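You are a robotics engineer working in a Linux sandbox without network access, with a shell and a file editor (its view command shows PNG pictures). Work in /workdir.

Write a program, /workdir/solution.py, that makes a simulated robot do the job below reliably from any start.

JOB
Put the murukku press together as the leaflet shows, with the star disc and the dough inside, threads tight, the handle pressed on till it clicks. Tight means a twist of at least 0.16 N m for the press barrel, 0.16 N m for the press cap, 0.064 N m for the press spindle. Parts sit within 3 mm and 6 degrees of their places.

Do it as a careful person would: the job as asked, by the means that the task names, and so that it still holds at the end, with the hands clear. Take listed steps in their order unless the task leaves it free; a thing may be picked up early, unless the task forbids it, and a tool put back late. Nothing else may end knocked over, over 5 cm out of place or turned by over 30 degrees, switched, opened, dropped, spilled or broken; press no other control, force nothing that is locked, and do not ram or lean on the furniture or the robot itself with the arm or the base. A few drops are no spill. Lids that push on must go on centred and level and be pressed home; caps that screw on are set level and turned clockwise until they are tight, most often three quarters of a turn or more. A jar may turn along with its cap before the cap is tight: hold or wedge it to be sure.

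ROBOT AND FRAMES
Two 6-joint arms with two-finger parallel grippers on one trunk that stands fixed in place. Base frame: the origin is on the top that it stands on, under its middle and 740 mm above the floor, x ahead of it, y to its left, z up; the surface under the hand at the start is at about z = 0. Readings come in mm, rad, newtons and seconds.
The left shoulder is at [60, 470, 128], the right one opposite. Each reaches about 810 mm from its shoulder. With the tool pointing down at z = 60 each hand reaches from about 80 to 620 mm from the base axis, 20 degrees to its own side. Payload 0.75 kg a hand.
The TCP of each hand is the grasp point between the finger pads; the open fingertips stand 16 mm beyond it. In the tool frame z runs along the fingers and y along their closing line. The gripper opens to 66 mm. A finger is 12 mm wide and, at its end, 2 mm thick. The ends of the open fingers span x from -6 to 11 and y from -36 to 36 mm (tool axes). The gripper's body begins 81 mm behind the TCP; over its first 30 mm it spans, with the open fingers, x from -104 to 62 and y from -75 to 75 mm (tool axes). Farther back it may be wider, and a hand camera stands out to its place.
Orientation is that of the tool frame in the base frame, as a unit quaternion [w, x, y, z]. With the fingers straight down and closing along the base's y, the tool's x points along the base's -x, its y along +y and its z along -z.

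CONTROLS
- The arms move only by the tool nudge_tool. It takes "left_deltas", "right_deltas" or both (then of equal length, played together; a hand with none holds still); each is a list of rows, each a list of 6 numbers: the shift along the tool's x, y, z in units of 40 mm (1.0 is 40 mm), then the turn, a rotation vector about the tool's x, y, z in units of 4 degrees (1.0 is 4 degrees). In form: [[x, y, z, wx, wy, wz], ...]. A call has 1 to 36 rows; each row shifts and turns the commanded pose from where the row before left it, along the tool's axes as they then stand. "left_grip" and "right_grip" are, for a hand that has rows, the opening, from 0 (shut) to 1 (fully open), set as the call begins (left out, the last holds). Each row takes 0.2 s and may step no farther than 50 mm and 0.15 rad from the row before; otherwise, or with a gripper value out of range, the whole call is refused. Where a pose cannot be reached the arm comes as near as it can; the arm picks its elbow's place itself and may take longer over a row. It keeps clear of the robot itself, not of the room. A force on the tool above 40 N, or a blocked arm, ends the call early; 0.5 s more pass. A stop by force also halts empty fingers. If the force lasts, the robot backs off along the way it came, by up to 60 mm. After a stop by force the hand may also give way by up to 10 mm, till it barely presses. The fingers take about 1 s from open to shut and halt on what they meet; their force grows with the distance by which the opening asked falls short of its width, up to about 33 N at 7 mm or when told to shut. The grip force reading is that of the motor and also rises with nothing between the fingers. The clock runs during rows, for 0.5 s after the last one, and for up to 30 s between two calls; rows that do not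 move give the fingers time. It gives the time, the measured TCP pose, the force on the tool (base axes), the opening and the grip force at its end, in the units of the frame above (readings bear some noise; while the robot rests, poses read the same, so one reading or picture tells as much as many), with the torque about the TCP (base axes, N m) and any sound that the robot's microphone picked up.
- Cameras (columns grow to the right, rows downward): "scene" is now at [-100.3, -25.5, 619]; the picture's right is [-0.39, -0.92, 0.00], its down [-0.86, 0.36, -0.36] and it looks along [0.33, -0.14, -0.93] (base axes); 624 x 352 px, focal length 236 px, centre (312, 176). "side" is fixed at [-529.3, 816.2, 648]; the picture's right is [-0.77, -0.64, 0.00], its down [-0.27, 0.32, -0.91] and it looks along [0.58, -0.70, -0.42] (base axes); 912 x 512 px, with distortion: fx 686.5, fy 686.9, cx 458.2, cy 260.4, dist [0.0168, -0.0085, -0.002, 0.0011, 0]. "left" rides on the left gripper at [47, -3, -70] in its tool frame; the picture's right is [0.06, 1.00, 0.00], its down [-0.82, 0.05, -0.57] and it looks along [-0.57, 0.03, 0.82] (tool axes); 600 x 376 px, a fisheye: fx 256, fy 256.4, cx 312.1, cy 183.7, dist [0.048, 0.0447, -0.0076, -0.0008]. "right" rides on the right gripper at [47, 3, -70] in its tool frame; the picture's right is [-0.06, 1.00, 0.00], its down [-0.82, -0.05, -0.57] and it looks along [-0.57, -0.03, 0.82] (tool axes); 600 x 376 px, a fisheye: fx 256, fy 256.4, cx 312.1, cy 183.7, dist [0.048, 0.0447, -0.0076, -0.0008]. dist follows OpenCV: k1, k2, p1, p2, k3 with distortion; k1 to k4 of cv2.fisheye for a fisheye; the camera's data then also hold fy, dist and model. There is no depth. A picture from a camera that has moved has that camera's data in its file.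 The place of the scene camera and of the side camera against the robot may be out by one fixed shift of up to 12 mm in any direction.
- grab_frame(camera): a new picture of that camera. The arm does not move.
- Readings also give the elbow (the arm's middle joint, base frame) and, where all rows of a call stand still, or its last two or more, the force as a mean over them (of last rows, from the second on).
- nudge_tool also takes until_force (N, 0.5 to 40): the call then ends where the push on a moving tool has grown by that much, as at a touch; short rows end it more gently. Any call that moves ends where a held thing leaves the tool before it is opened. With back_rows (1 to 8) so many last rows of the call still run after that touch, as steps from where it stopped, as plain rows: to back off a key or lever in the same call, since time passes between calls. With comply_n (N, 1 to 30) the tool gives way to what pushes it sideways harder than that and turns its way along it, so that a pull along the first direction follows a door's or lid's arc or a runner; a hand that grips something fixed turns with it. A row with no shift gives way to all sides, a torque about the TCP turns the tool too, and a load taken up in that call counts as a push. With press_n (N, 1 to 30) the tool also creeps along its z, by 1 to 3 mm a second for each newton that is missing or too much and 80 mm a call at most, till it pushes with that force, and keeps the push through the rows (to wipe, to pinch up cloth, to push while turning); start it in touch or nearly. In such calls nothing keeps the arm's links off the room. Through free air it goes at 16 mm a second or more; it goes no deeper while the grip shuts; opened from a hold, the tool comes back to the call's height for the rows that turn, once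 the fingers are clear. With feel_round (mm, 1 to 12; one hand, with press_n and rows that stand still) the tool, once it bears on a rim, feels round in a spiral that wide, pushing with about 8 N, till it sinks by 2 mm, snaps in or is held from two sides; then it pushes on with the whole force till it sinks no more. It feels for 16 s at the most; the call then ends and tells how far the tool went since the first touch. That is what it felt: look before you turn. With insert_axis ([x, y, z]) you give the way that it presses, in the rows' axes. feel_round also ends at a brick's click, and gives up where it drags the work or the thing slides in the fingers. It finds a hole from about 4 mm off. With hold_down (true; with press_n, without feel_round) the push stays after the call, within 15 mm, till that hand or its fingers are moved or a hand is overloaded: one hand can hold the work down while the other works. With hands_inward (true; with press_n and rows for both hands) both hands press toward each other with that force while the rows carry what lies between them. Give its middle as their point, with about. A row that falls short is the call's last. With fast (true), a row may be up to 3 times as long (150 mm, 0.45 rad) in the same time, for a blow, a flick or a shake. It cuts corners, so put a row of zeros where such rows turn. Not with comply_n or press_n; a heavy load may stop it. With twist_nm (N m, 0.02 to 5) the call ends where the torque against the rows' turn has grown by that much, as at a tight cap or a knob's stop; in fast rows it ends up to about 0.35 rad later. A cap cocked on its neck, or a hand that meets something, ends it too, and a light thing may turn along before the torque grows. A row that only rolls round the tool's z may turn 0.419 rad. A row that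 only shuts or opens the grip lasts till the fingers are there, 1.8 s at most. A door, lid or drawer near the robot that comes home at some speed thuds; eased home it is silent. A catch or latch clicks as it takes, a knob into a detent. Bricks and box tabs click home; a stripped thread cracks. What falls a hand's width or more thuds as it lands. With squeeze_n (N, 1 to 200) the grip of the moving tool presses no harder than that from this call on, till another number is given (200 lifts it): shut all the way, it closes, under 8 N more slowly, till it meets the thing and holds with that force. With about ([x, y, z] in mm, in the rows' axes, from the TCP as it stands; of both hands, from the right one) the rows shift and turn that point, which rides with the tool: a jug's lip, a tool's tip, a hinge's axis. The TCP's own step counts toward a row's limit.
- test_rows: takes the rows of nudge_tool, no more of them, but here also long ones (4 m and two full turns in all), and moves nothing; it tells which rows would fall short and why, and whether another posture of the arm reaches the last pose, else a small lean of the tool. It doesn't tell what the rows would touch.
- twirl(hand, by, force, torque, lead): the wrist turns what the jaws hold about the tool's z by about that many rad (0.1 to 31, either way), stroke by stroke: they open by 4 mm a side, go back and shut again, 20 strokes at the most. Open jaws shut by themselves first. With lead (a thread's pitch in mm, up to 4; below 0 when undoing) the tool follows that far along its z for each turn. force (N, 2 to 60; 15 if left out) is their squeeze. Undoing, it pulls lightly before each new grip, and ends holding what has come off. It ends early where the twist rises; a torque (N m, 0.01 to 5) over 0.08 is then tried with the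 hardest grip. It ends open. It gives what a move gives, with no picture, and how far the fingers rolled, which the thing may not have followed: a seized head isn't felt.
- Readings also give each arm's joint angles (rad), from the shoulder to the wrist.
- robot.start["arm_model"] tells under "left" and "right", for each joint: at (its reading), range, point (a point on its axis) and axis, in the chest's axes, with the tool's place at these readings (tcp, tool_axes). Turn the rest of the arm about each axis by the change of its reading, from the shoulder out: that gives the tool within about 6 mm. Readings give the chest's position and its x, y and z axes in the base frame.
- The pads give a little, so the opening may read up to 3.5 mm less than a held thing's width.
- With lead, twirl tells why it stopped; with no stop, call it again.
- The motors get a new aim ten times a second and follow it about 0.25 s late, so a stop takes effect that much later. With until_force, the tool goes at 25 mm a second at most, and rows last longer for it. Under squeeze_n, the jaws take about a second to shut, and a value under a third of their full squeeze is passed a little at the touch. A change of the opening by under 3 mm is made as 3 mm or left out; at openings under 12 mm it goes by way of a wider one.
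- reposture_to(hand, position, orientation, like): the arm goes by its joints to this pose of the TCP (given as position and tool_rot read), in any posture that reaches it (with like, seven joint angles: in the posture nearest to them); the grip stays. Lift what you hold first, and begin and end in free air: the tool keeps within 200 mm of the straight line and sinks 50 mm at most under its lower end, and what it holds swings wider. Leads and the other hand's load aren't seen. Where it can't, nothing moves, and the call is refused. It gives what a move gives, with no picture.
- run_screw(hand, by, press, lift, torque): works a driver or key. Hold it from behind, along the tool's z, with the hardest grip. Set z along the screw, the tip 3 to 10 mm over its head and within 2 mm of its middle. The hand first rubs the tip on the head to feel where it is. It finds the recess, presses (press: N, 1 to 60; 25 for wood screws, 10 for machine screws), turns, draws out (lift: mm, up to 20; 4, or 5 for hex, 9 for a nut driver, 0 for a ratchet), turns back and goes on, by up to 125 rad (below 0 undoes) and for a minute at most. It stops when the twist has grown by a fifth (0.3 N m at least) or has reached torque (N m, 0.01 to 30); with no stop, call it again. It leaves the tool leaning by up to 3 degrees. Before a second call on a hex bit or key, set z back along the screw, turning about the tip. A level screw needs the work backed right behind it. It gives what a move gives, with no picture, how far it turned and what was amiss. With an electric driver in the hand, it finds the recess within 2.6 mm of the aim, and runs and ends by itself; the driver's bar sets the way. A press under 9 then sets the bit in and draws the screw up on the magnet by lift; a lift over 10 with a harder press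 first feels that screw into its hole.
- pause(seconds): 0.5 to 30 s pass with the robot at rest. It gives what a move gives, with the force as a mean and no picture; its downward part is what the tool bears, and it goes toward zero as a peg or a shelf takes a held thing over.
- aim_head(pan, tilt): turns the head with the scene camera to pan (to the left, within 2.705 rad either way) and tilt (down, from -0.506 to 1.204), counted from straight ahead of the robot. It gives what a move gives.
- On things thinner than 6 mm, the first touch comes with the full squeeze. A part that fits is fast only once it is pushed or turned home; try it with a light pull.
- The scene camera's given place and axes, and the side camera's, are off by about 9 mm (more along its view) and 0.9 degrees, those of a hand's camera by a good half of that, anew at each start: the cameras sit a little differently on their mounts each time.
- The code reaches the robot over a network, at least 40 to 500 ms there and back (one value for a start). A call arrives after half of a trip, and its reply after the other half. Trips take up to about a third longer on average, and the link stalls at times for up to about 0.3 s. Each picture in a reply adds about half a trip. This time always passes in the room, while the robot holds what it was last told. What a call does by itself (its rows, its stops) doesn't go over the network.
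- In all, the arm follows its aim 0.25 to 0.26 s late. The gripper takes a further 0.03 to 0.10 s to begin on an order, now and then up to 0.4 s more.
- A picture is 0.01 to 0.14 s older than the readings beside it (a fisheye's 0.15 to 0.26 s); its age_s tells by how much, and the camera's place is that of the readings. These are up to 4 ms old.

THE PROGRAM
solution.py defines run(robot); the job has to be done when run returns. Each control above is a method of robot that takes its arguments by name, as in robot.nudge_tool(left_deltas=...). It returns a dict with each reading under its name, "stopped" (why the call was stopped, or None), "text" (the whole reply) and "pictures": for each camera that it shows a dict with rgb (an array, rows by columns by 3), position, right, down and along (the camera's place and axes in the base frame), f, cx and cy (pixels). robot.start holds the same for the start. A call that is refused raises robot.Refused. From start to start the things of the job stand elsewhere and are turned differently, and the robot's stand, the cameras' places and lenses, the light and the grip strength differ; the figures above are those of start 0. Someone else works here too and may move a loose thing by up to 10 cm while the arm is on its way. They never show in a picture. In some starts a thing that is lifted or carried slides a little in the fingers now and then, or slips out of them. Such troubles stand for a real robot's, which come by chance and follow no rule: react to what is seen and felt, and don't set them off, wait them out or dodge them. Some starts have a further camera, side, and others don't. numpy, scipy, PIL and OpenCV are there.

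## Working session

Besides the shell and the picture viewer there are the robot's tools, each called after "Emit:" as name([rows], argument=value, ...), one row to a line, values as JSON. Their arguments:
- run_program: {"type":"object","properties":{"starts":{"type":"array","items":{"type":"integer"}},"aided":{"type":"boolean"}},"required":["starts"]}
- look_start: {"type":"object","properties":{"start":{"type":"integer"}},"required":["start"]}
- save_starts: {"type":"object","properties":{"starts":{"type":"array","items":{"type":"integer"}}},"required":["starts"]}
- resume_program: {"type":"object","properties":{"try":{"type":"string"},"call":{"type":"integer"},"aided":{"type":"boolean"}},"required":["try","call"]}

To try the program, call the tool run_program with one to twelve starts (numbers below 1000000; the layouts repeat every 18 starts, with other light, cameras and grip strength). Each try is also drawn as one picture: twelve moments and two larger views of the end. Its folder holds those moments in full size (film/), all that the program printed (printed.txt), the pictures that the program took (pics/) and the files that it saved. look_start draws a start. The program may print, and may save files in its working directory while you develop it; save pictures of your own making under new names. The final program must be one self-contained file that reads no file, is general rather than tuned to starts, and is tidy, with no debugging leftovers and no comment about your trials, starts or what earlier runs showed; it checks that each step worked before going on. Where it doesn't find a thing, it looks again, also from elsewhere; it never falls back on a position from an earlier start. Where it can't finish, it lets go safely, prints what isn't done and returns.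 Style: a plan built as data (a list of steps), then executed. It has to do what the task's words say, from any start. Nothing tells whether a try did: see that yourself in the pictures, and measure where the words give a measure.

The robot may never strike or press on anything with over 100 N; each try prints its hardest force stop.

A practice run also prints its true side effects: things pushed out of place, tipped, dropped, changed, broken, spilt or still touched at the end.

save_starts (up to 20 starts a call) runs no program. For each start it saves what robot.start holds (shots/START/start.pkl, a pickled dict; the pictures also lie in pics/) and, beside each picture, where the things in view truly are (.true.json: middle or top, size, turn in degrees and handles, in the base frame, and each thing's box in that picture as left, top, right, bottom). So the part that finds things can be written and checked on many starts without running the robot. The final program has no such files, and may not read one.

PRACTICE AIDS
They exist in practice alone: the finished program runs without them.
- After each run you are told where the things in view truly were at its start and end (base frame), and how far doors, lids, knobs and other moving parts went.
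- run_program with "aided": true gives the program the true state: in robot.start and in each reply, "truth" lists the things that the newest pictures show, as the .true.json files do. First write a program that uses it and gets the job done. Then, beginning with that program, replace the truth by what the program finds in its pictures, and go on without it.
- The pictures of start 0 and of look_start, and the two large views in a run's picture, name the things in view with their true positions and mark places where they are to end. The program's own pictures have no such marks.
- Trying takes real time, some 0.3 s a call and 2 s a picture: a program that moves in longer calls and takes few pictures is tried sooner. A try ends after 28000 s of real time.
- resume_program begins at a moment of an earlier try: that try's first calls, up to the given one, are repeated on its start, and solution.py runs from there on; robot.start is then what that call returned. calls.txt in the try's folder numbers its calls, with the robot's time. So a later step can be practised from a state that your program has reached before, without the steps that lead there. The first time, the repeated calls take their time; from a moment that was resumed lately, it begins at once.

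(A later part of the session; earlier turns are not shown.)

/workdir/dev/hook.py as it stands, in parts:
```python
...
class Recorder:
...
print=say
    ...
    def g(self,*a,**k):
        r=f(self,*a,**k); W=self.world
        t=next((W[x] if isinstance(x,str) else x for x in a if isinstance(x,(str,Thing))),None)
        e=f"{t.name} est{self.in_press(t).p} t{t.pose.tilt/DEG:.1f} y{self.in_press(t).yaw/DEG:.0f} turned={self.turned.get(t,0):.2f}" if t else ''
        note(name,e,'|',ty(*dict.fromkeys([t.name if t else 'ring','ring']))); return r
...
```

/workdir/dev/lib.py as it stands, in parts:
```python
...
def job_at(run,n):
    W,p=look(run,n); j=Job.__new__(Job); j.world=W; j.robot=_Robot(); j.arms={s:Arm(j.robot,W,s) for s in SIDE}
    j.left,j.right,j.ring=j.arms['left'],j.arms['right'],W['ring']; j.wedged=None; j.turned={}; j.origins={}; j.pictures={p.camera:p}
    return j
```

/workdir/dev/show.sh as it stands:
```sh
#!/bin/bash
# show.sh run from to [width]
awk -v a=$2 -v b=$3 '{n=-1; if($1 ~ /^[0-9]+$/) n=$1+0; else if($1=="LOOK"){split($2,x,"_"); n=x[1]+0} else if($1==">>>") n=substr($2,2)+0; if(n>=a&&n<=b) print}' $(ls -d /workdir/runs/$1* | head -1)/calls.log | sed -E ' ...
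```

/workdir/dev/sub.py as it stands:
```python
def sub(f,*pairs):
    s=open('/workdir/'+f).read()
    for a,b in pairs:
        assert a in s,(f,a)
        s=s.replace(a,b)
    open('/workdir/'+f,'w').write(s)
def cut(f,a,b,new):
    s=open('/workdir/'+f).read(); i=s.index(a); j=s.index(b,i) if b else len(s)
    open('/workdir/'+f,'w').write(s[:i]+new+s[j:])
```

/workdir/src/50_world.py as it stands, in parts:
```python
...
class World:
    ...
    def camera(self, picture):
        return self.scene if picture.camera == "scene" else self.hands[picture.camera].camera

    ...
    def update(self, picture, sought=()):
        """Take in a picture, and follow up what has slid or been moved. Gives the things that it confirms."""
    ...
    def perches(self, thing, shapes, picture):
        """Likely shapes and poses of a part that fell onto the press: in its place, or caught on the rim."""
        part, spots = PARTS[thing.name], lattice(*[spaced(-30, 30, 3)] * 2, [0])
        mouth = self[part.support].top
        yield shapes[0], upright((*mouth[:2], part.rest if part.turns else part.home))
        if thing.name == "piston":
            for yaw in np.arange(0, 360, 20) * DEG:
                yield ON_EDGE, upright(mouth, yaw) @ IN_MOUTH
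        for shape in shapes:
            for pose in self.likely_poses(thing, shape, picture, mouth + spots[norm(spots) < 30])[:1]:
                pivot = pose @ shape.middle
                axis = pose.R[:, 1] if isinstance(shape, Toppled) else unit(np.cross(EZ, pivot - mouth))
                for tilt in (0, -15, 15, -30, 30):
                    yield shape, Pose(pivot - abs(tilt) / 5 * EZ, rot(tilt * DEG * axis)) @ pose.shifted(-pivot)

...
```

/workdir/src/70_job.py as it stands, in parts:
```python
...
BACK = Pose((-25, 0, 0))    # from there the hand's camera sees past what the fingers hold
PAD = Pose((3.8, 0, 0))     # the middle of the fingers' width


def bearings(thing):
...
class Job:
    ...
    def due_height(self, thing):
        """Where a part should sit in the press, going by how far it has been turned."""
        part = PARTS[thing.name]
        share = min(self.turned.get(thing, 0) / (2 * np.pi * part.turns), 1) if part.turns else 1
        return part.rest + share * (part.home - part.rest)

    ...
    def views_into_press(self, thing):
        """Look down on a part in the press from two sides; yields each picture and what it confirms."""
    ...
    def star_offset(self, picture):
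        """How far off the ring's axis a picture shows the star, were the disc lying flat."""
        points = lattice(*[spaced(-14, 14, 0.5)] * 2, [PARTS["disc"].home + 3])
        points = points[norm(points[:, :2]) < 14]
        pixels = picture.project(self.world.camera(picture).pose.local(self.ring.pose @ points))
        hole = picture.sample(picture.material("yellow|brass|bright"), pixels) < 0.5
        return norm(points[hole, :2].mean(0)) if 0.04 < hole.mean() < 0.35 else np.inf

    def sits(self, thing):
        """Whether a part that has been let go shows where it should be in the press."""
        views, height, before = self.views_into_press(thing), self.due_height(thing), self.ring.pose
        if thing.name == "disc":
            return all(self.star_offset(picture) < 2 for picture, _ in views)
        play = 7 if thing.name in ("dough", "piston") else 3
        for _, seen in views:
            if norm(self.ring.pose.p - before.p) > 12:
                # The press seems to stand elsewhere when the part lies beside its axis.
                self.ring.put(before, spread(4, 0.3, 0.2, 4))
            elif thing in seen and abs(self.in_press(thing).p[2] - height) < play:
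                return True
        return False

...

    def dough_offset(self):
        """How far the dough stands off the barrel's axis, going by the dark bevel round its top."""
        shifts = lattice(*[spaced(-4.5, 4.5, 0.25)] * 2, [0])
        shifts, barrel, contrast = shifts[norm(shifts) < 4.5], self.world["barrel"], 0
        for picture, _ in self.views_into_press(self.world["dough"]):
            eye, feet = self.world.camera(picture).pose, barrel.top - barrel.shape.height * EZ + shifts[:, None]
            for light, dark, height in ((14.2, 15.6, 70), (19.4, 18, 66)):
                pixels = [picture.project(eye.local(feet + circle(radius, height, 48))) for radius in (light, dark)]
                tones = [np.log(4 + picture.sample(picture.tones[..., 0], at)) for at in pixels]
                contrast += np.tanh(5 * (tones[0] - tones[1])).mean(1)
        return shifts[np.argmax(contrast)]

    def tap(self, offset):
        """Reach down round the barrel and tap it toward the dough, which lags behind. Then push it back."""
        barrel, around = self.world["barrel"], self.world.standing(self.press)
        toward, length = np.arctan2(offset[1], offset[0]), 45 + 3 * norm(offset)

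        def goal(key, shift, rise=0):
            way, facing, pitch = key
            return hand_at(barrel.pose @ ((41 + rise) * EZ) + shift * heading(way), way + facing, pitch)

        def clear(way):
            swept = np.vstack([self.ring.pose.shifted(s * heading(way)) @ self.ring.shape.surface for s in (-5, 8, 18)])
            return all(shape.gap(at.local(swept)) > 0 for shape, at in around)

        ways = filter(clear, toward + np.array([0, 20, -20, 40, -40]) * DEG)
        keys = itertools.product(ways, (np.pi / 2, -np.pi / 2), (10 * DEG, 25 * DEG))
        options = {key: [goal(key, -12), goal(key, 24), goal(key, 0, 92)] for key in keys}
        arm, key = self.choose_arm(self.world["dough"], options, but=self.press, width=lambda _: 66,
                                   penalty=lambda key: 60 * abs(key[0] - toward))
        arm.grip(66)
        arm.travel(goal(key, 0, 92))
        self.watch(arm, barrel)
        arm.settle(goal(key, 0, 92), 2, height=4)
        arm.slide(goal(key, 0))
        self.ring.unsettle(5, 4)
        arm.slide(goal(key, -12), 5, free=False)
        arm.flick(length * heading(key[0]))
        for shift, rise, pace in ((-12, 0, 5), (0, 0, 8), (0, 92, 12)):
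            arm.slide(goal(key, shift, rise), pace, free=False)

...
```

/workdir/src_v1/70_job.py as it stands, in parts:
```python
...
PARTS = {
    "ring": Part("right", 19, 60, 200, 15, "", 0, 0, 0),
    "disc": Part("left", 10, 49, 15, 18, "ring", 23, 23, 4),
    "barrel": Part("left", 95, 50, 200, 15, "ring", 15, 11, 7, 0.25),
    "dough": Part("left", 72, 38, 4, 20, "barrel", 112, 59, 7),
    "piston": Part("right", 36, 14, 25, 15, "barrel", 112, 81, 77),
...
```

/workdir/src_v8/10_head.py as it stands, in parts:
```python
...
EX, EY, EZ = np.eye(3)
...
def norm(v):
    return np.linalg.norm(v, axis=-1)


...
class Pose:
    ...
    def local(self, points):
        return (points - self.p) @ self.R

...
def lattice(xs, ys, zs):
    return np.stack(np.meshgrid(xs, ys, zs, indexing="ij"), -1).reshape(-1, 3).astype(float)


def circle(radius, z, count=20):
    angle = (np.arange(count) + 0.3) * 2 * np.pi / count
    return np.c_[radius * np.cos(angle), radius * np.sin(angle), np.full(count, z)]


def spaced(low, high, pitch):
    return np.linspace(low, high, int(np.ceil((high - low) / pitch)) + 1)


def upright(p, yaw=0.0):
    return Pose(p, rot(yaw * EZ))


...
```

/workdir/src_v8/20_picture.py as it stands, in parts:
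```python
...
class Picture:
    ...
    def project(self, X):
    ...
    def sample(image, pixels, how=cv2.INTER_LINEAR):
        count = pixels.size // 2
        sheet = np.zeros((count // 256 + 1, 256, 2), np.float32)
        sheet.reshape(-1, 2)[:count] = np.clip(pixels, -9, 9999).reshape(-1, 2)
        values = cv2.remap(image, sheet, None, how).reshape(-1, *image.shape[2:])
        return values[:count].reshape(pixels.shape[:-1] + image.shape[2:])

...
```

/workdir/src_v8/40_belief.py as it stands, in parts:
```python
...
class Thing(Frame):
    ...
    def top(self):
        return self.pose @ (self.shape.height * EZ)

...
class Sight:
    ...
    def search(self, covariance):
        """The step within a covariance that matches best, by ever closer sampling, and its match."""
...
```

Emit:
run_program(starts=[62,63,64], aided=true)

```text
start 62: the program ran to its end; ended at 708 s after 394 calls; force stops 0; side effects: none; picture: runs/050_start62/film.png
truly, at the start (base frame, mm): press foot ring middle [114.0, -23.0, 12.0], turned -101.0 degrees; star disc middle [22.0, 217.0, 28.0], turned -116.0 degrees; roll of dough middle [224.0, 286.0, 40.0], turned -75.0 degrees; press piston middle [-17.0, -161.0, 16.0], turned -96.0 degrees; press barrel middle [229.0, 112.0, 53.0], turned -91.0 degrees; press cap middle [-8.0, -288.0, 13.0], turned -62.0 degrees; press spindle middle [259.0, -150.0, 63.0], turned -95.0 degrees; press handle middle [248.0, -265.0, 28.0], turned -95.0 degrees; murukku press leaflet middle [465.0, -5.0, 133.0], turned -102.0 degrees; steel saucer middle [224.0, 286.0, 6.0], turned -75.0 degrees; spindle holder middle [252.0, -225.0, 19.0], turned -95.0 degrees; fine-hole disc middle [59.0, 292.0, 28.0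], turned -116.0 degrees; disc holder middle [22.0, 217.0, 13.0], turned -116.0 degrees; ribbon disc middle [-15.0, 143.0, 28.0], turned -116.0 degrees
truly, at the end (base frame, mm): press foot ring middle [116.0, -19.0, 12.0], turned -118.0 degrees; star disc middle [116.0, -18.0, 6.0], turned -75.0 degrees; roll of dough middle [116.0, -20.0, 42.0], turned 61.0 degrees; press piston middle [116.0, -19.0, 93.0], turned -125.0 degrees; press barrel middle [116.0, -19.0, 60.0], turned -123.0 degrees; press cap middle [-8.0, -288.0, 13.0], turned -62.0 degrees; press spindle middle [259.0, -150.0, 63.0], turned -95.0 degrees; press handle middle [248.0, -265.0, 28.0], turned -95.0 degrees; fine-hole disc middle [59.0, 292.0, 28.0], turned -116.0 degrees; steel saucer middle [224.0, 286.0, 6.0], turned -75.0 degrees; spindle holder middle [252.0, -225.0, 19.0], turned -95.0 degrees; disc holder middle [22.0, 217.0, 13.0], turned -116.0 degrees; ribbon disc middle [-15.0, 143.0, 28.0], turned -116.0 degrees; murukku press leaflet middle [465.0, -5.0, 133.0], turned -102.0 degrees
@174 put the dough into the barrel: TEST DROP dough d=19 h=8 -> doug@174 [110, -6] yaw-157 z87 t56 ring@174 [108, -19] yaw-114 z0 t0
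@277 put the piston onto the dough: TEST DROP piston d=7 h=10 -> pist@277 [109, -27] yaw-106 z92 t29 ring@277 [106, -27] yaw-113 z0 t0
@306 put the piston onto the dough: the fingers missed the piston
@330 put the piston onto the dough: the fingers missed the piston
@357 put the piston onto the dough: the fingers missed the piston
@382 put the piston onto the dough: the fingers missed the piston
@394 The press is assembled.

start 63: the program ran to its end; ended at 882 s after 451 calls; force stops 0; side effects: none; picture: runs/050_start63/film.png
truly, at the start (base frame, mm): press foot ring middle [176.0, -45.0, 12.0], turned -98.0 degrees; star disc middle [68.0, 202.0, 28.0], turned -91.0 degrees; roll of dough middle [203.0, 308.0, 40.0], turned -87.0 degrees; press piston middle [-10.0, -218.0, 16.0], turned -92.0 degrees; press barrel middle [213.0, 99.0, 53.0], turned -108.0 degrees; press cap middle [39.0, -300.0, 13.0], turned -60.0 degrees; press spindle middle [211.0, -174.0, 63.0], turned -100.0 degrees; press handle middle [190.0, -287.0, 28.0], turned -100.0 degrees; murukku press leaflet middle [445.0, 36.0, 133.0], turned -79.0 degrees; spindle holder middle [198.0, -247.0, 19.0], turned -100.0 degrees; steel saucer middle [203.0, 308.0, 6.0], turned -87.0 degrees; fine-hole disc middle [69.0, 285.0, 28.0], turned -91.0 degrees; disc holder middle [68.0, 202.0, 13.0], turned -91.0 degrees; ribbon disc middle [67.0, 119.0, 28.0], turned -91.0 degrees
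truly, at the end (base frame, mm): press foot ring middle [165.0, -23.0, 12.0], turned 80.0 degrees; star disc middle [164.0, -23.0, 6.0], turned -93.0 degrees; roll of dough middle [164.0, -24.0, 42.0], turned 27.0 degrees; press piston middle [169.0, -25.0, 111.0], turned -123.0 degrees; press barrel middle [165.0, -23.0, 60.0], turned -117.0 degrees; press cap middle [39.0, -300.0, 13.0], turned -60.0 degrees; press spindle middle [211.0, -174.0, 63.0], turned -100.0 degrees; press handle middle [190.0, -287.0, 28.0], turned -100.0 degrees; steel saucer middle [203.0, 308.0, 6.0], turned -87.0 degrees; spindle holder middle [198.0, -247.0, 19.0], turned -100.0 degrees; fine-hole disc middle [69.0, 285.0, 28.0], turned -91.0 degrees; disc holder middle [68.0, 202.0, 13.0], turned -91.0 degrees; ribbon disc middle [67.0, 119.0, 28.0], turned -91.0 degrees; murukku press leaflet middle [445.0, 36.0, 133.0], turned -79.0 degrees
@205 put the dough into the barrel: TEST DROP dough d=22 h=13 -> doug@205 [184, -15] yaw-102 z112 t0 ring@205 [165, -23] yaw80 z0 t0
@280 put the piston onto the dough: the piston is not where it was
@311 put the piston onto the dough: TEST DROP piston d=8 h=13 -> pist@311 [170, -25] yaw-114 z84 t91 ring@311 [165, -23] yaw80 z0 t0
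@374 put the piston onto the dough: neither hand can get at the piston
@388 put the piston onto the dough: the piston is not where it was
@423 put the piston onto the dough: the fingers missed the piston
@434 put the piston onto the dough: neither hand can get at the piston
@451 The press is assembled.

start 64: the program ran to its end; ended at 1376 s after 689 calls; force stops 0; side effects: none; picture: runs/050_start64/film.png
truly, at the start (base frame, mm): press foot ring middle [188.0, 62.0, 12.0], turned -105.0 degrees; star disc middle [29.0, 210.0, 28.0], turned -81.0 degrees; roll of dough middle [323.0, 367.0, 40.0], turned -119.0 degrees; press piston middle [98.0, -90.0, 16.0], turned -120.0 degrees; press barrel middle [209.0, 195.0, 53.0], turned -83.0 degrees; press cap middle [-39.0, -184.0, 13.0], turned -93.0 degrees; press spindle middle [219.0, -72.0, 63.0], turned -102.0 degrees; press handle middle [196.0, -185.0, 28.0], turned -102.0 degrees; steel saucer middle [323.0, 367.0, 6.0], turned -119.0 degrees; spindle holder middle [204.0, -146.0, 19.0], turned -102.0 degrees
truly, at the end (base frame, mm): press foot ring middle [131.0, 1.0, 12.0], turned -114.0 degrees; star disc middle [130.0, 0.0, 6.0], turned -62.0 degrees; roll of dough middle [129.0, 0.0, 42.0], turned -5.0 degrees; press piston middle [112.0, -5.0, 128.0], turned 139.0 degrees; press barrel middle [131.0, 1.0, 60.0], turned -100.0 degrees; press cap middle [-39.0, -184.0, 13.0], turned -93.0 degrees; press spindle middle [219.0, -72.0, 63.0], turned -102.0 degrees; press handle middle [196.0, -185.0, 28.0], turned -102.0 degrees; fine-hole disc middle [16.0, 292.0, 28.0], turned -81.0 degrees; disc holder middle [29.0, 210.0, 13.0], turned -81.0 degrees; ribbon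 disc middle [42.0, 128.0, 28.0], turned -81.0 degrees; spindle holder middle [204.0, -146.0, 19.0], turned -102.0 degrees; steel saucer middle [323.0, 367.0, 6.0], turned -119.0 degrees; murukku press leaflet middle [414.0, 23.0, 133.0], turned -96.0 degrees
@213 put the dough into the barrel: TEST DROP dough d=19 h=4 -> doug@213 [124, -7] yaw179 z106 t14 ring@213 [132, 0] yaw-112 z0 t0
@300 put the dough into the barrel: the dough cannot be made out
@311 put the dough into the barrel: the dough cannot be made out
@321 put the dough into the barrel: the dough cannot be made out
@333 put the dough into the barrel: the dough slipped out of the left hand
@356 put the dough into the barrel: the fingers missed the dough
@469 put the piston onto the dough: TEST DROP piston d=11 h=7 -> pist@469 [131, 5] yaw-148 z84 t51 ring@469 [131, 1] yaw-115 z0 t0
@509 put the piston onto the dough: the piston has to be taken another way
@543 put the piston onto the dough: TEST DROP piston d=21 h=7 -> pist@543 [112, -5] yaw139 z112 t0 ring@543 [131, 1] yaw-114 z0 t0
@556 put the piston onto the dough: neither hand can get at the piston
@567 put the piston onto the dough: neither hand can get at the piston
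@578 put the piston onto the dough: neither hand can get at the piston
@589 put the piston onto the dough: neither hand can get at the piston
@600 put the piston onto the dough: neither hand can get at the piston
@611 put the piston onto the dough: neither hand can get at the piston
@622 put the piston onto the dough: neither hand can get at the piston
@633 put the piston onto the dough: neither hand can get at the piston
@644 put the piston onto the dough: neither hand can get at the piston
@655 put the piston onto the dough: neither hand can get at the piston
@666 put the piston onto the dough: neither hand can get at the piston
@677 put the piston onto the dough: neither hand can get at the piston
@688 put the piston onto the dough: neither hand can get at the piston
@689 Not done: put the piston onto the dough; take the hands away
```

```bash
cd /workdir && for r in 050_start62 050_start63 050_start64; do echo == $r; grep -E '^>>> .*(examine|pick_up|inspect) (piston|dough)' runs/$r/calls.log | sed -E 's/ turned=0.00//; s/ring@[0-9]+//; s/>>> //' | cut -c1-140 | head -24; done
```

```text
== 050_start62
@158 pick_up dough est[325.9 -26.9  63.2] t0.7 y-120 | doug@158 [222, 287] yaw-75 z63 t1  [108, -19] yaw-114 z0 t0
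@187 examine dough est[135.4  57.5  18. ] t90.0 y110 | doug@187 [78, 128] yaw85 z0 t90  [106, -27] yaw-113 z0 t0
@203 pick_up dough est[137.4  53.1  74.7] t86.5 y109 | doug@203 [78, 127] yaw84 z57 t90  [106, -27] yaw-113 z0 t0
@245 inspect dough est[-1.5 -0.5  8.1] t0.8 y-171 | doug@245 [106, -29] yaw66 z7 t0  [106, -27] yaw-113 z0 t0
@265 pick_up piston est[-169.8   61.7   57.6] t0.2 y-66 | pist@265 [-17, -160] yaw-95 z57 t0  [106, -27] yaw-113 z0 t0
@284 examine piston est[ -3.5   0.7 105.2] t17.8 y-84 | pist@284 [109, -27] yaw-106 z92 t29  [106, -27] yaw-113 z0 t0
@289 examine piston est[ -2.7   1.  104.9] t20.3 y-86 | pist@289 [109, -27] yaw-106 z92 t29  [106, -27] yaw-113 z0 t0
@313 examine piston est[ -0.    2.4 102. ] t21.1 y-86 | pist@313 [118, -20] yaw-120 z93 t20  [116, -19] yaw-118 z0 t0
@318 examine piston est[-11.9  -3.1 107.9] t17.6 y-84 | pist@318 [118, -20] yaw-120 z93 t20  [116, -19] yaw-118 z0 t0
@337 examine piston est[ -9.7   2.4 106.8] t7.7 y-84 | pist@337 [118, -20] yaw-121 z92 t21  [116, -19] yaw-118 z0 t0
@342 examine piston est[  1.6   1.5 101.1] t20.1 y-86 | pist@342 [118, -20] yaw-121 z92 t21  [116, -19] yaw-118 z0 t0
@364 examine piston est[-15.5  -6.9 105.6] t4.2 y-87 | pist@364 [116, -19] yaw-125 z77 t0  [116, -19] yaw-118 z0 t0
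@369 examine piston est[-13.3  -4.6 104.6] t2.0 y-87 | pist@369 [116, -19] yaw-125 z77 t0  [116, -19] yaw-118 z0 t0
@389 examine piston est[ -3.2  -0.8 101.6] t7.1 y-87 | pist@389 [116, -19] yaw-125 z77 t0  [116, -19] yaw-118 z0 t0
@393 inspect piston est[-0.4  0.3 80.7] t1.0 y-87 | pist@393 [116, -19] yaw-125 z77 t0  [116, -19] yaw-118 z0 t0
== 050_start63
@193 pick_up dough est[-332.9   50.    65.3] t0.3 y41 | doug@193 [202, 308] yaw-87 z64 t0  [165, -23] yaw80 z0 t0
@218 examine dough est[-47.9  92.4  21.6] t91.7 y-64 | doug@218 [226, 8] yaw-64 z-8 t90  [165, -23] yaw80 z0 t0
@233 pick_up dough est[-47.4  93.7  37. ] t90.9 y-63 | doug@233 [225, 8] yaw-64 z8 t90  [165, -23] yaw80 z0 t0
@269 inspect dough est[-1.2 -1.5  8.8] t2.2 y-11 | doug@265 [164, -24] yaw27 z7 t180  [165, -23] yaw80 z0 t0
@296 pick_up piston est[200.8 -87.4  56.6] t0.3 y100 | pist@265 [-10, -218] yaw-92 z0 t0  [165, -23] yaw80 z0 t0
@318 examine piston est[-16.8   5.3  98.2] t64.0 y-67 | pist@318 [170, -25] yaw-114 z84 t91  [165, -23] yaw80 z0 t0
@323 examine piston est[ -7.3   7.2 105.7] t68.5 y-68 | pist@323 [170, -25] yaw-114 z84 t91  [165, -23] yaw80 z0 t0
@333 examine piston est[-103.5  -42.    26.9] t137.0 y-150 | pist@333 [170, -25] yaw-114 z84 t91  [165, -23] yaw80 z0 t0
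@340 examine piston est[  2.4  -2.2 106.3] t20.6 y-150 | pist@340 [170, -25] yaw-114 z84 t91  [165, -23] yaw80 z0 t0
@352 examine piston est[-102.8  -38.3   26.9] t137.0 y173 | pist@352 [170, -25] yaw-114 z84 t91  [165, -23] yaw80 z0 t0
@364 examine piston est[-104.1  -39.7   26.9] t137.0 y-157 | pist@364 [170, -25] yaw-114 z84 t91  [165, -23] yaw80 z0 t0
@374 examine piston est[-10.8 -10.8 107.2] t90.9 y74 | pist@374 [170, -25] yaw-114 z84 t91  [165, -23] yaw80 z0 t0
@379 examine piston est[ 19.9  -7.9 110.5] t7.5 y76 | pist@379 [170, -25] yaw-114 z84 t91  [165, -23] yaw80 z0 t0
@384 examine piston est[ 23.   -9.6 112.9] t7.2 y76 | pist@384 [170, -25] yaw-114 z84 t91  [165, -23] yaw80 z0 t0
@393 examine piston est[-20.9   0.7  98.2] t78.0 y64 | pist@393 [170, -25] yaw-114 z84 t91  [165, -23] yaw80 z0 t0
@398 examine piston est[-13.   -4.1 105.3] t83.7 y68 | pist@398 [170, -25] yaw-114 z84 t91  [165, -23] yaw80 z0 t0
@404 examine piston est[ -2.2  -9.7 112.9] t89.5 y76 | pist@404 [170, -25] yaw-114 z84 t91  [165, -23] yaw80 z0 t0
@410 examine piston est[ 20.2  -6.8 110.7] t5.9 y77 | pist@410 [170, -25] yaw-114 z84 t91  [165, -23] yaw80 z0 t0
@429 examine piston est[-15.4  15.8  97.9] t79.5 y-106 | pist@429 [169, -25] yaw-123 z80 t102  [165, -23] yaw80 z0 t0
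@434 examine piston est[-12.6  13.7 101.3] t76.3 y-109 | pist@434 [169, -25] yaw-123 z80 t102  [165, -23] yaw80 z0 t0
@439 examine piston est[-1.8 15.5 94. ] t68.0 y-110 | pist@439 [169, -25] yaw-123 z80 t102  [165, -23] yaw80 z0 t0
@450 inspect piston est[-0.5  3.5 76.6] t3.3 y-110 | pist@450 [169, -25] yaw-123 z80 t102  [165, -23] yaw80 z0 t0
== 050_start64
@194 pick_up dough est[410.4 -58.4  64. ] t0.6 y-86 | doug@194 [321, 368] yaw-119 z62 t1  [132, 0] yaw-112 z0 t0
@227 examine dough est[-102.7  -92.6   30.2] t89.2 y-168 | doug@227 [143, 8] yaw157 z91 t68  [132, 0] yaw-112 z0 t0
@239 examine dough est[ 59.4 -83.2  17.7] t85.0 y139 | doug@239 [143, 8] yaw157 z91 t68  [132, 0] yaw-112 z0 t0
@252 examine dough est[-23.6   0.9 124.5] t78.6 y-16 | doug@252 [143, 8] yaw157 z91 t68  [132, 0] yaw-112 z0 t0
@259 examine dough est[-137.5 -103.1   28.6] t96.8 y-168 | doug@259 [143, 8] yaw157 z91 t68  [132, 0] yaw-112 z0 t0
@265 examine dough est[ 59.6 -82.1  19.1] t85.7 y140 | doug@265 [143, 8] yaw157 z91 t68  [132, 0] yaw-112 z0 t0
@278 examine dough est[ 45.1 -24.8 143.2] t107.7 y140 | doug@278 [143, 8] yaw157 z91 t68  [132, 0] yaw-112 z0 t0
@292 pick_up dough est[ 41.4 -22.5 200.2] t112.5 y150 | doug@292 [145, 14] yaw168 z138 t3  [132, 0] yaw-113 z0 t0
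@341 examine dough est[201.   14.5  18.7] t90.0 y-34 | doug@341 [225, 210] yaw-56 z-4 t90  [132, 0] yaw-113 z0 t0
@364 examine dough est[259.  -25.6  18.9] t90.0 y146 | doug@364 [225, 210] yaw-57 z-4 t90  [132, 0] yaw-113 z0 t0
@379 pick_up dough est[260.5 -24.2  77.4] t91.8 y145 | doug@379 [223, 213] yaw-56 z53 t90  [132, 0] yaw-113 z0 t0
@418 inspect dough est[-1.3  0.6  7.8] t1.4 y7 | doug@414 [130, -4] yaw-3 z7 t180  [132, -1] yaw-112 z0 t0
@453 pick_up piston est[-97.6  -9.7  55.5] t0.3 y-66 | pist@453 [98, -91] yaw-120 z56 t1  [131, 1] yaw-115 z0 t0
@476 examine piston est[ -7.9  -2.1 105.2] t54.0 y19 | pist@476 [131, 5] yaw-148 z84 t51  [131, 1] yaw-115 z0 t0
@481 examine piston est[ -9.8  -2.8 106.4] t53.7 y22 | pist@481 [131, 5] yaw-148 z84 t51  [131, 1] yaw-115 z0 t0
@499 pick_up piston est[ -7.8  -3.4 162.5] t56.2 y22 | pist@499 [132, 5] yaw-152 z139 t56  [131, 1] yaw-114 z0 t0
@515 examine piston est[-299.5  -19.7   -1.1] t0.0 y177 | pist@515 [24, -279] yaw173 z0 t0  [131, 1] yaw-114 z0 t0
@530 pick_up piston est[-299.9  -20.8   58.5] t0.4 y177 | pist@530 [25, -280] yaw172 z59 t1  [131, 1] yaw-114 z0 t0
@550 examine piston est[-11.9  15.8 128.5] t178.8 y-169 | pist@550 [112, -5] yaw139 z112 t0  [131, 1] yaw-114 z0 t0
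@555 examine piston est[-11.2  15.8 128.5] t178.2 y-129 | pist@555 [112, -5] yaw139 z112 t0  [131, 1] yaw-114 z0 t0
@561 examine piston est[ -9.5  16.7 126.7] t179.3 y-153 | pist@561 [112, -5] yaw139 z112 t0  [131, 1] yaw-114 z0 t0
@566 examine piston est[ -9.5  17.  126.9] t178.3 y-124 | pist@566 [112, -5] yaw139 z112 t0  [131, 1] yaw-114 z0 t0
@572 examine piston est[-10.   16.7 127.3] t178.1 y-150 | pist@572 [112, -5] yaw139 z112 t0  [131, 1] yaw-114 z0 t0
@577 examine piston est[-11.4  16.4 128.3] t177.1 y-129 | pist@577 [112, -5] yaw139 z112 t0  [131, 1] yaw-114 z0 t0
```

```bash
cd /workdir && python3 - <<'E'
import cv2,glob,numpy as np
ims=[]
for r,n in (('62',284),('62',364),('62',389),('63',318),('63',323),('63',379),('63',450),('64',550),('64',252)):
    f=glob.glob(f'runs/050_start{r}/looks/{n}_*.jpg')[0]; im=cv2.imread(f)[0:400,420:820].copy(); cv2.putText(im,f'{r} {n}',(4,14),0,.5,(0,255,255),1); ims.append(im)
cv2.imwrite('v/a.png',np.vstack([np.hstack(ims[k:k+3]) for k in range(0,9,3)]))
E
```

```text
(no output)
```

View /workdir/v/a.png

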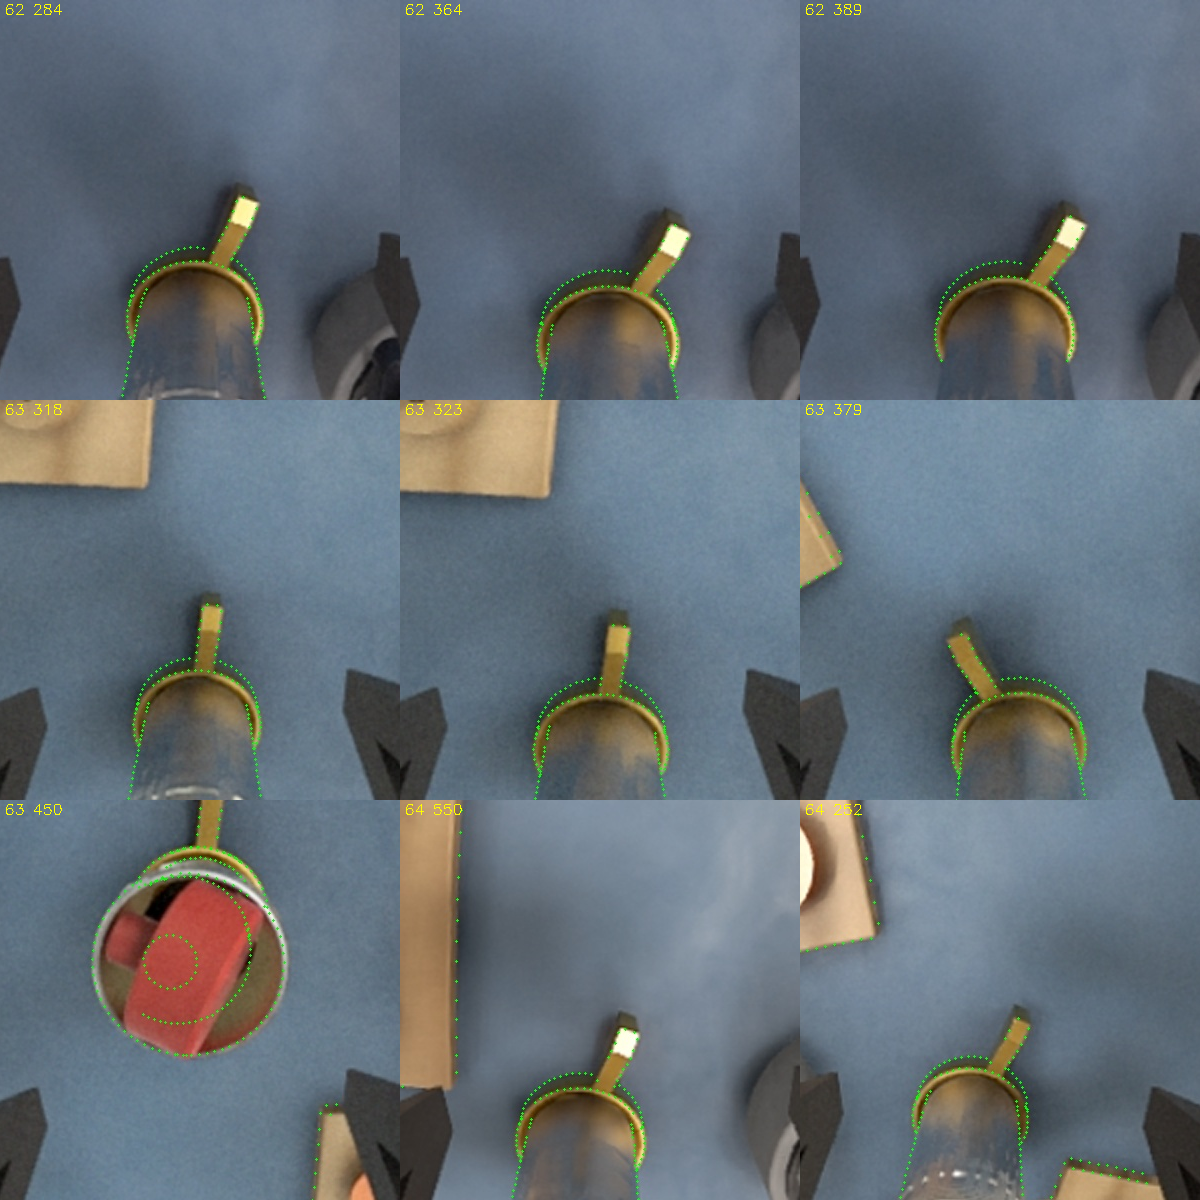

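```bash
cd /workdir && python3 - <<'E'
import cv2,glob,numpy as np
ims=[]
for r,n in (('62',284),('62',364),('62',389),('63',318),('63',323),('63',379),('63',374),('64',550),('64',252)):
    f=glob.glob(f'runs/050_start{r}/looks/{n}_*.jpg')[0]; im=cv2.imread(f)[380:720,430:770].copy(); cv2.putText(im,f'{r} {n}',(4,14),0,.5,(0,255,255),1); ims.append(im)
cv2.imwrite('v/a.png',np.vstack([np.hstack(ims[k:k+3]) for k in range(0,9,3)]))
E
dev/show.sh 050_start63 445 451
```

```text
  L445_right d=0.8/0.1 barr:0.61[4.3,0.6,-0.6] spin:0.85[4.3,0.3,-0.4] ring:0.90[4.2,0.9,0.5] MISS pist(m1.41,c1.0,f0.15)
  L446_scene d=0.0/0.0 cap:0.83[3.4,-0.7,-0.5] hand:0.96[4.4,-0.1,-0.4] barr:0.86[4.3,0.6,-0.6] spin:0.85[4.3,0.3,-0.4] ring:0.92[4.2,0.9,0.5] pist:0.44[4.4,2.3,-18.3]
447 {right: 5} t=871.2 p=[185.8,-17.0,157.7] f=[-0.5,1.0,0.6] w=65.9 g=0.0 
  L448_right d=0.5/0.1 barr:0.65[3.7,0.3,-0.6] spin:0.89[4.3,0.3,-0.4] ring:0.93[3.6,0.7,0.5] hand:1.00[4.4,-0.2,-0.4] MISS pist(m1.47,c1.0,f0.25)
449 {right: 21} t=876.5 p=[163.2,1.9,160.7] f=[0.3,0.3,-0.1] w=65.9 g=0.1 
  L450_right d=0.9/0.2 pist:0.41[3.9,2.1,-18.5] barr:0.74[3.8,0.4,-0.6] ring:0.96[3.7,0.7,0.5]
>>> @450 inspect piston est[-0.5  3.5 76.6] t3.3 y-110 turned=0.00 | pist@450 [169, -25] yaw-123 z80 t102 ring@450 [165, -23] yaw80 z0 t0
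>>> @450 STEP take the hands away t=876.5 cpu=120
451 {right: 24} t=882.4 p=[193.1,-330.5,229.4] f=[0.3,-0.4,-0.1] w=65.9 g=0.0 
>>> @451 The press is assembled.
>>> @451 END t=882.4 cpu=120
```

View /workdir/v/a.png

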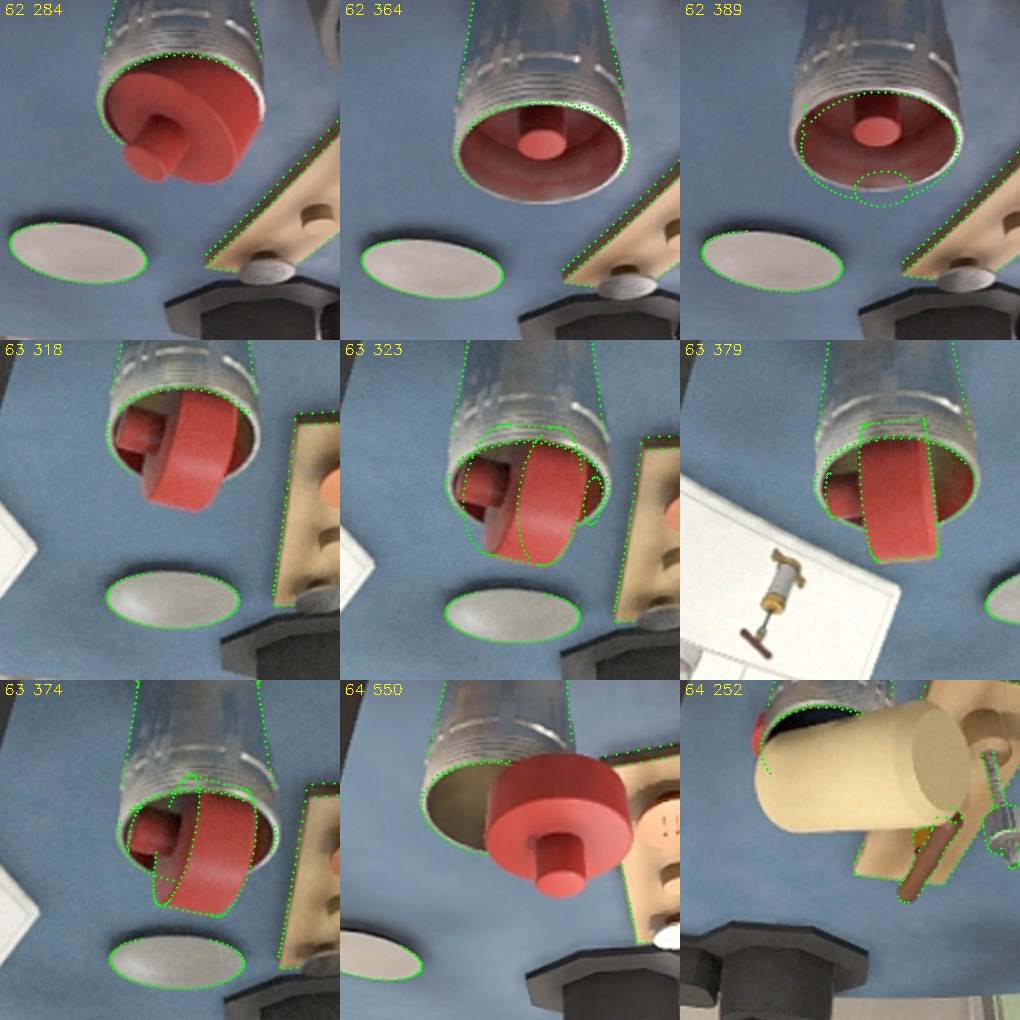

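```bash
cd /workdir && python3 - <<'E'
import re,glob,numpy as np
for name in ('piston','dough','handle'):
    v=[];e=[]
    for f in sorted(glob.glob('runs/0[3-5]*/calls.log')):
        L=open(f).read().split('\n')
        for i,l in enumerate(L):
            if re.match(r'>>> @\d+ inspect '+name,l):
                m=re.search(name[:4]+r':([0-9.]+)',L[i-1]); q=re.search(r'est\[(.*?)\] t([0-9.]+)',l)
                if m: v.append(float(m[1])); p=[float(x) for x in q[1].split()]; e.append((np.hypot(*p[:2]),p[2],float(q[2])))
    e=np.array(e); print(name,len(v),sorted(v)[:14],np.median(v)); print('  off',np.sort(e[:,0])[-6:].round(1),'z',np.sort(e[:,1])[[0,1,2,-3,-2,-1]],'tilt',np.sort(e[:,2])[-6:])
E
```

```text
piston 34 [0.39, 0.41, 0.43, 0.45, 0.45, 0.47, 0.51, 0.52, 0.55, 0.55, 0.56, 0.57, 0.57, 0.58] 0.605
  off [2.4 2.4 2.5 2.6 3.1 3.5] z [76.6 77.3 77.3 82.2 82.3 82.8] tilt [2.4 2.4 2.5 3.3 3.3 3.8]
dough 51 [0.35, 0.55, 0.55, 0.56, 0.56, 0.61, 0.61, 0.62, 0.62, 0.63, 0.64, 0.64, 0.65, 0.66] 0.77
  off [3.3 3.4 3.5 3.9 4.1 4.1] z [4.9 5.6 5.6 8.5 8.8 9.9] tilt [2.6 3.  3.1 3.1 3.1 3.6]
handle 31 [0.81, 0.86, 0.9, 0.91, 0.91, 0.91, 0.92, 0.92, 0.92, 0.92, 0.92, 0.92, 0.92, 0.93] 0.93
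  off [0.4 0.4 0.5 0.5 0.5 0.8] z [195.7 195.8 195.9 197.3 197.3 197.3] tilt [1.5 1.5 1.6 1.6 1.6 1.8]
```

```bash
cd /workdir && python3 - <<'E'
import re,glob,numpy as np,cv2
ims=[]
for f in sorted(glob.glob('runs/0[3-5]*/calls.log')):
    L=open(f).read().split('\n')
    for i,l in enumerate(L):
        m=re.match(r'>>> @(\d+) inspect piston',l)
        if m:
            v=float(re.search(r'pist:([0-9.]+)',L[i-1])[1]); g=glob.glob(f[:-9]+f'looks/{int(m[1]):03d}_*.jpg')
            if g:
                im=cv2.imread(g[0])[30:300,470:740].copy(); cv2.putText(im,f'{f[5:16]} {v}',(4,14),0,.5,(0,255,255),1); ims.append((v,im))
ims=[i for _,i in sorted(ims,key=lambda x:x[0])][:12]
cv2.imwrite('v/a.png',np.vstack([np.hstack(ims[k:k+4]) for k in range(0,12,4)]))
E
```

```text
(no output)
```

View /workdir/v/a.png

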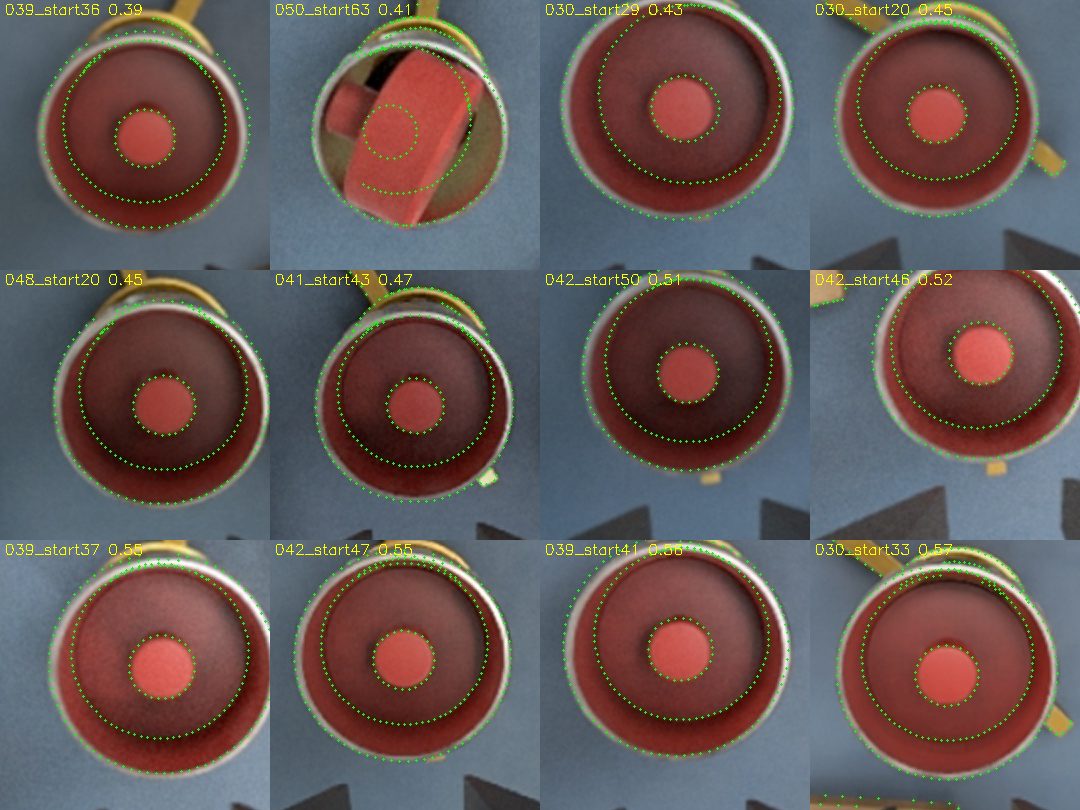

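```bash
cd /workdir && cat > /tmp/e.py <<'E'
import sys; sys.path.insert(0,'dev')
from sub import *
cut('src/70_job.py','    def dough_offset(self):','    def tap(self','''    def dough_offset(self):
        """How far the dough stands off the barrel's axis, going by the dark bevel round its top."""
        contrast = sum(self.contrast(picture, 14.2, 15.6, 35) + self.contrast(picture, 19.4, 18, 39)
                       for picture, _ in self.views_into_press(self.world["dough"]))
        return OFFSETS[np.argmax(contrast)]

''')
sub('src/70_job.py',('''    def sits(self, thing):
''','''    def contrast(self, picture, light, dark, depth):
        """At each of OFFSETS, how much brighter one circle shows than another, at a depth in the barrel."""
        eye, middles = self.world.camera(picture).pose, self.world["barrel"].top - depth * EZ + OFFSETS[:, None]
        pixels = [picture.project(eye.local(middles + circle(radius, 0, 48))) for radius in (light, dark)]
        tones = [np.log(4 + picture.sample(picture.tones[..., 0], at)) for at in pixels]
        return np.tanh(5 * (tones[0] - tones[1])).mean(1)

    def sits(self, thing):
'''),('''PAD = Pose((3.8, 0, 0))     # the middle of the fingers' width
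''','''PAD = Pose((3.8, 0, 0))     # the middle of the fingers' width
OFFSETS = patch(4.5, 0.25)  # at which a loose part may stand off the barrel's axis
'''),('''        points = lattice(*[spaced(-14, 14, 0.5)] * 2, [PARTS["disc"].home + 3])
        points = points[norm(points[:, :2]) < 14]
''','''        points = patch(14, 0.5) + (PARTS["disc"].home + 3) * EZ
'''))
sub('src/10_head.py',('''def upright(p, yaw=0.0):''','''def patch(radius, pitch):
    points = lattice(*[spaced(-radius, radius, pitch)] * 2, [0])
    return points[norm(points) < radius]


def upright(p, yaw=0.0):'''))
sub('src/50_world.py',('''        part, spots = PARTS[thing.name], lattice(*[spaced(-30, 30, 3)] * 2, [0])
''','''        part = PARTS[thing.name]
'''),('mouth + spots[norm(spots) < 30]','mouth + patch(30, 3)'))
E
python3 /tmp/e.py; sed -i 's/\bpatch(/dots(/g' src/10_head.py src/50_world.py src/70_job.py; grep -n 'dots(' src/*.py
cat > /tmp/t.py <<'E'
exec(open('/workdir/dev/lib.py').read())
import re
v=[]
for f in sorted(glob.glob('runs/0[3-5]*/calls.log')):
    run=f.split('/')[1]
    for m in re.finditer(r'>>> @(\d+) inspect piston',open(f).read()):
        try: j=job_at(run,m[1])
        except Exception as e: continue
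        p=list(j.pictures.values())[0]; j.world.update(p); c=j.contrast(p,5.5,8.5,4); v.append((round(float(c.max()),2),round(float(norm(OFFSETS[c.argmax()])),1)))
print(sorted(v))
for run in ('046_start55','049_start59','049_start60','049_start79','046_start56','049_start58','050_start62','050_start63'):
    L=open(f'runs/{run}/calls.log').read(); v=[]
    for m in list(re.finditer(r'>>> @(\d+) examine piston.*\| (pist\S+ \[.*?\] yaw\S+ z\S+ t\S+)',L))[:9]:
        j=job_at(run,m[1]); p=list(j.pictures.values())[0]; j.world['piston'].enclosed=True; j.world['piston'].missed=False; j.world.update(p); c=j.contrast(p,5.5,8.5,4); v.append(f'{c.max():.2f}/{m[2].split()[-1]}')
    print(run,*v)
E
OMP_NUM_THREADS=1 python3 /tmp/t.py
```

```text
src/10_head.py:114:def dots(radius, pitch):
src/50_world.py:327:            for pose in self.likely_poses(thing, shape, picture, mouth + dots(30, 3))[:1]:
src/70_job.py:18:OFFSETS = dots(4.5, 0.25)  # at which a loose part may stand off the barrel's axis
src/70_job.py:562:        points = dots(14, 0.5) + (PARTS["disc"].home + 3) * EZ
[(0.25, 4.5), (0.99, 0.2), (0.99, 0.2), (0.99, 0.4), (0.99, 0.4), (0.99, 0.8), (0.99, 0.9), (0.99, 1.1), (0.99, 1.2), (0.99, 1.3), (0.99, 1.7), (0.99, 1.8), (1.0, 0.2), (1.0, 0.4), (1.0, 0.5), (1.0, 0.5), (1.0, 0.8), (1.0, 0.8), (1.0, 0.9), (1.0, 1.0), (1.0, 1.1), (1.0, 1.2), (1.0, 1.2), (1.0, 1.2), (1.0, 1.3), (1.0, 1.3), (1.0, 1.5), (1.0, 1.5), (1.0, 1.6), (1.0, 1.6), (1.0, 1.8), (1.0, 1.8), (1.0, 2.5), (1.0, 2.7)]
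046_start55 0.53/t70 -0.21/t70 -0.19/t71 -0.07/t68 0.16/t58 -0.22/t62 -0.04/t63 0.06/t63 -0.06/t62
049_start59 -0.09/t71 0.03/t71 0.03/t71 -0.10/t71 -0.13/t71 -0.11/t71 -0.14/t71 -0.04/t71 -0.04/t71
049_start60 0.20/t65 0.22/t65 0.16/t64 0.15/t64 0.14/t64 0.17/t64 0.19/t64 0.19/t64 0.17/t64
049_start79 -0.15/t53 -0.31/t53 -0.14/t57 -0.11/t57 0.20/t70 0.19/t70 0.20/t69 0.24/t69 -0.22/t65
046_start56 0.43/t0
049_start58 -0.03/t0 0.06/t0 -0.09/t0
050_start62 0.39/t29 0.45/t29 0.38/t20 0.42/t20 0.37/t21 0.40/t21 1.00/t0 1.00/t0 1.00/t0
050_start63 0.34/t91 0.38/t91 0.00/t91 0.19/t91 0.00/t91 0.00/t91 0.43/t91 0.25/t91 0.28/t91
```

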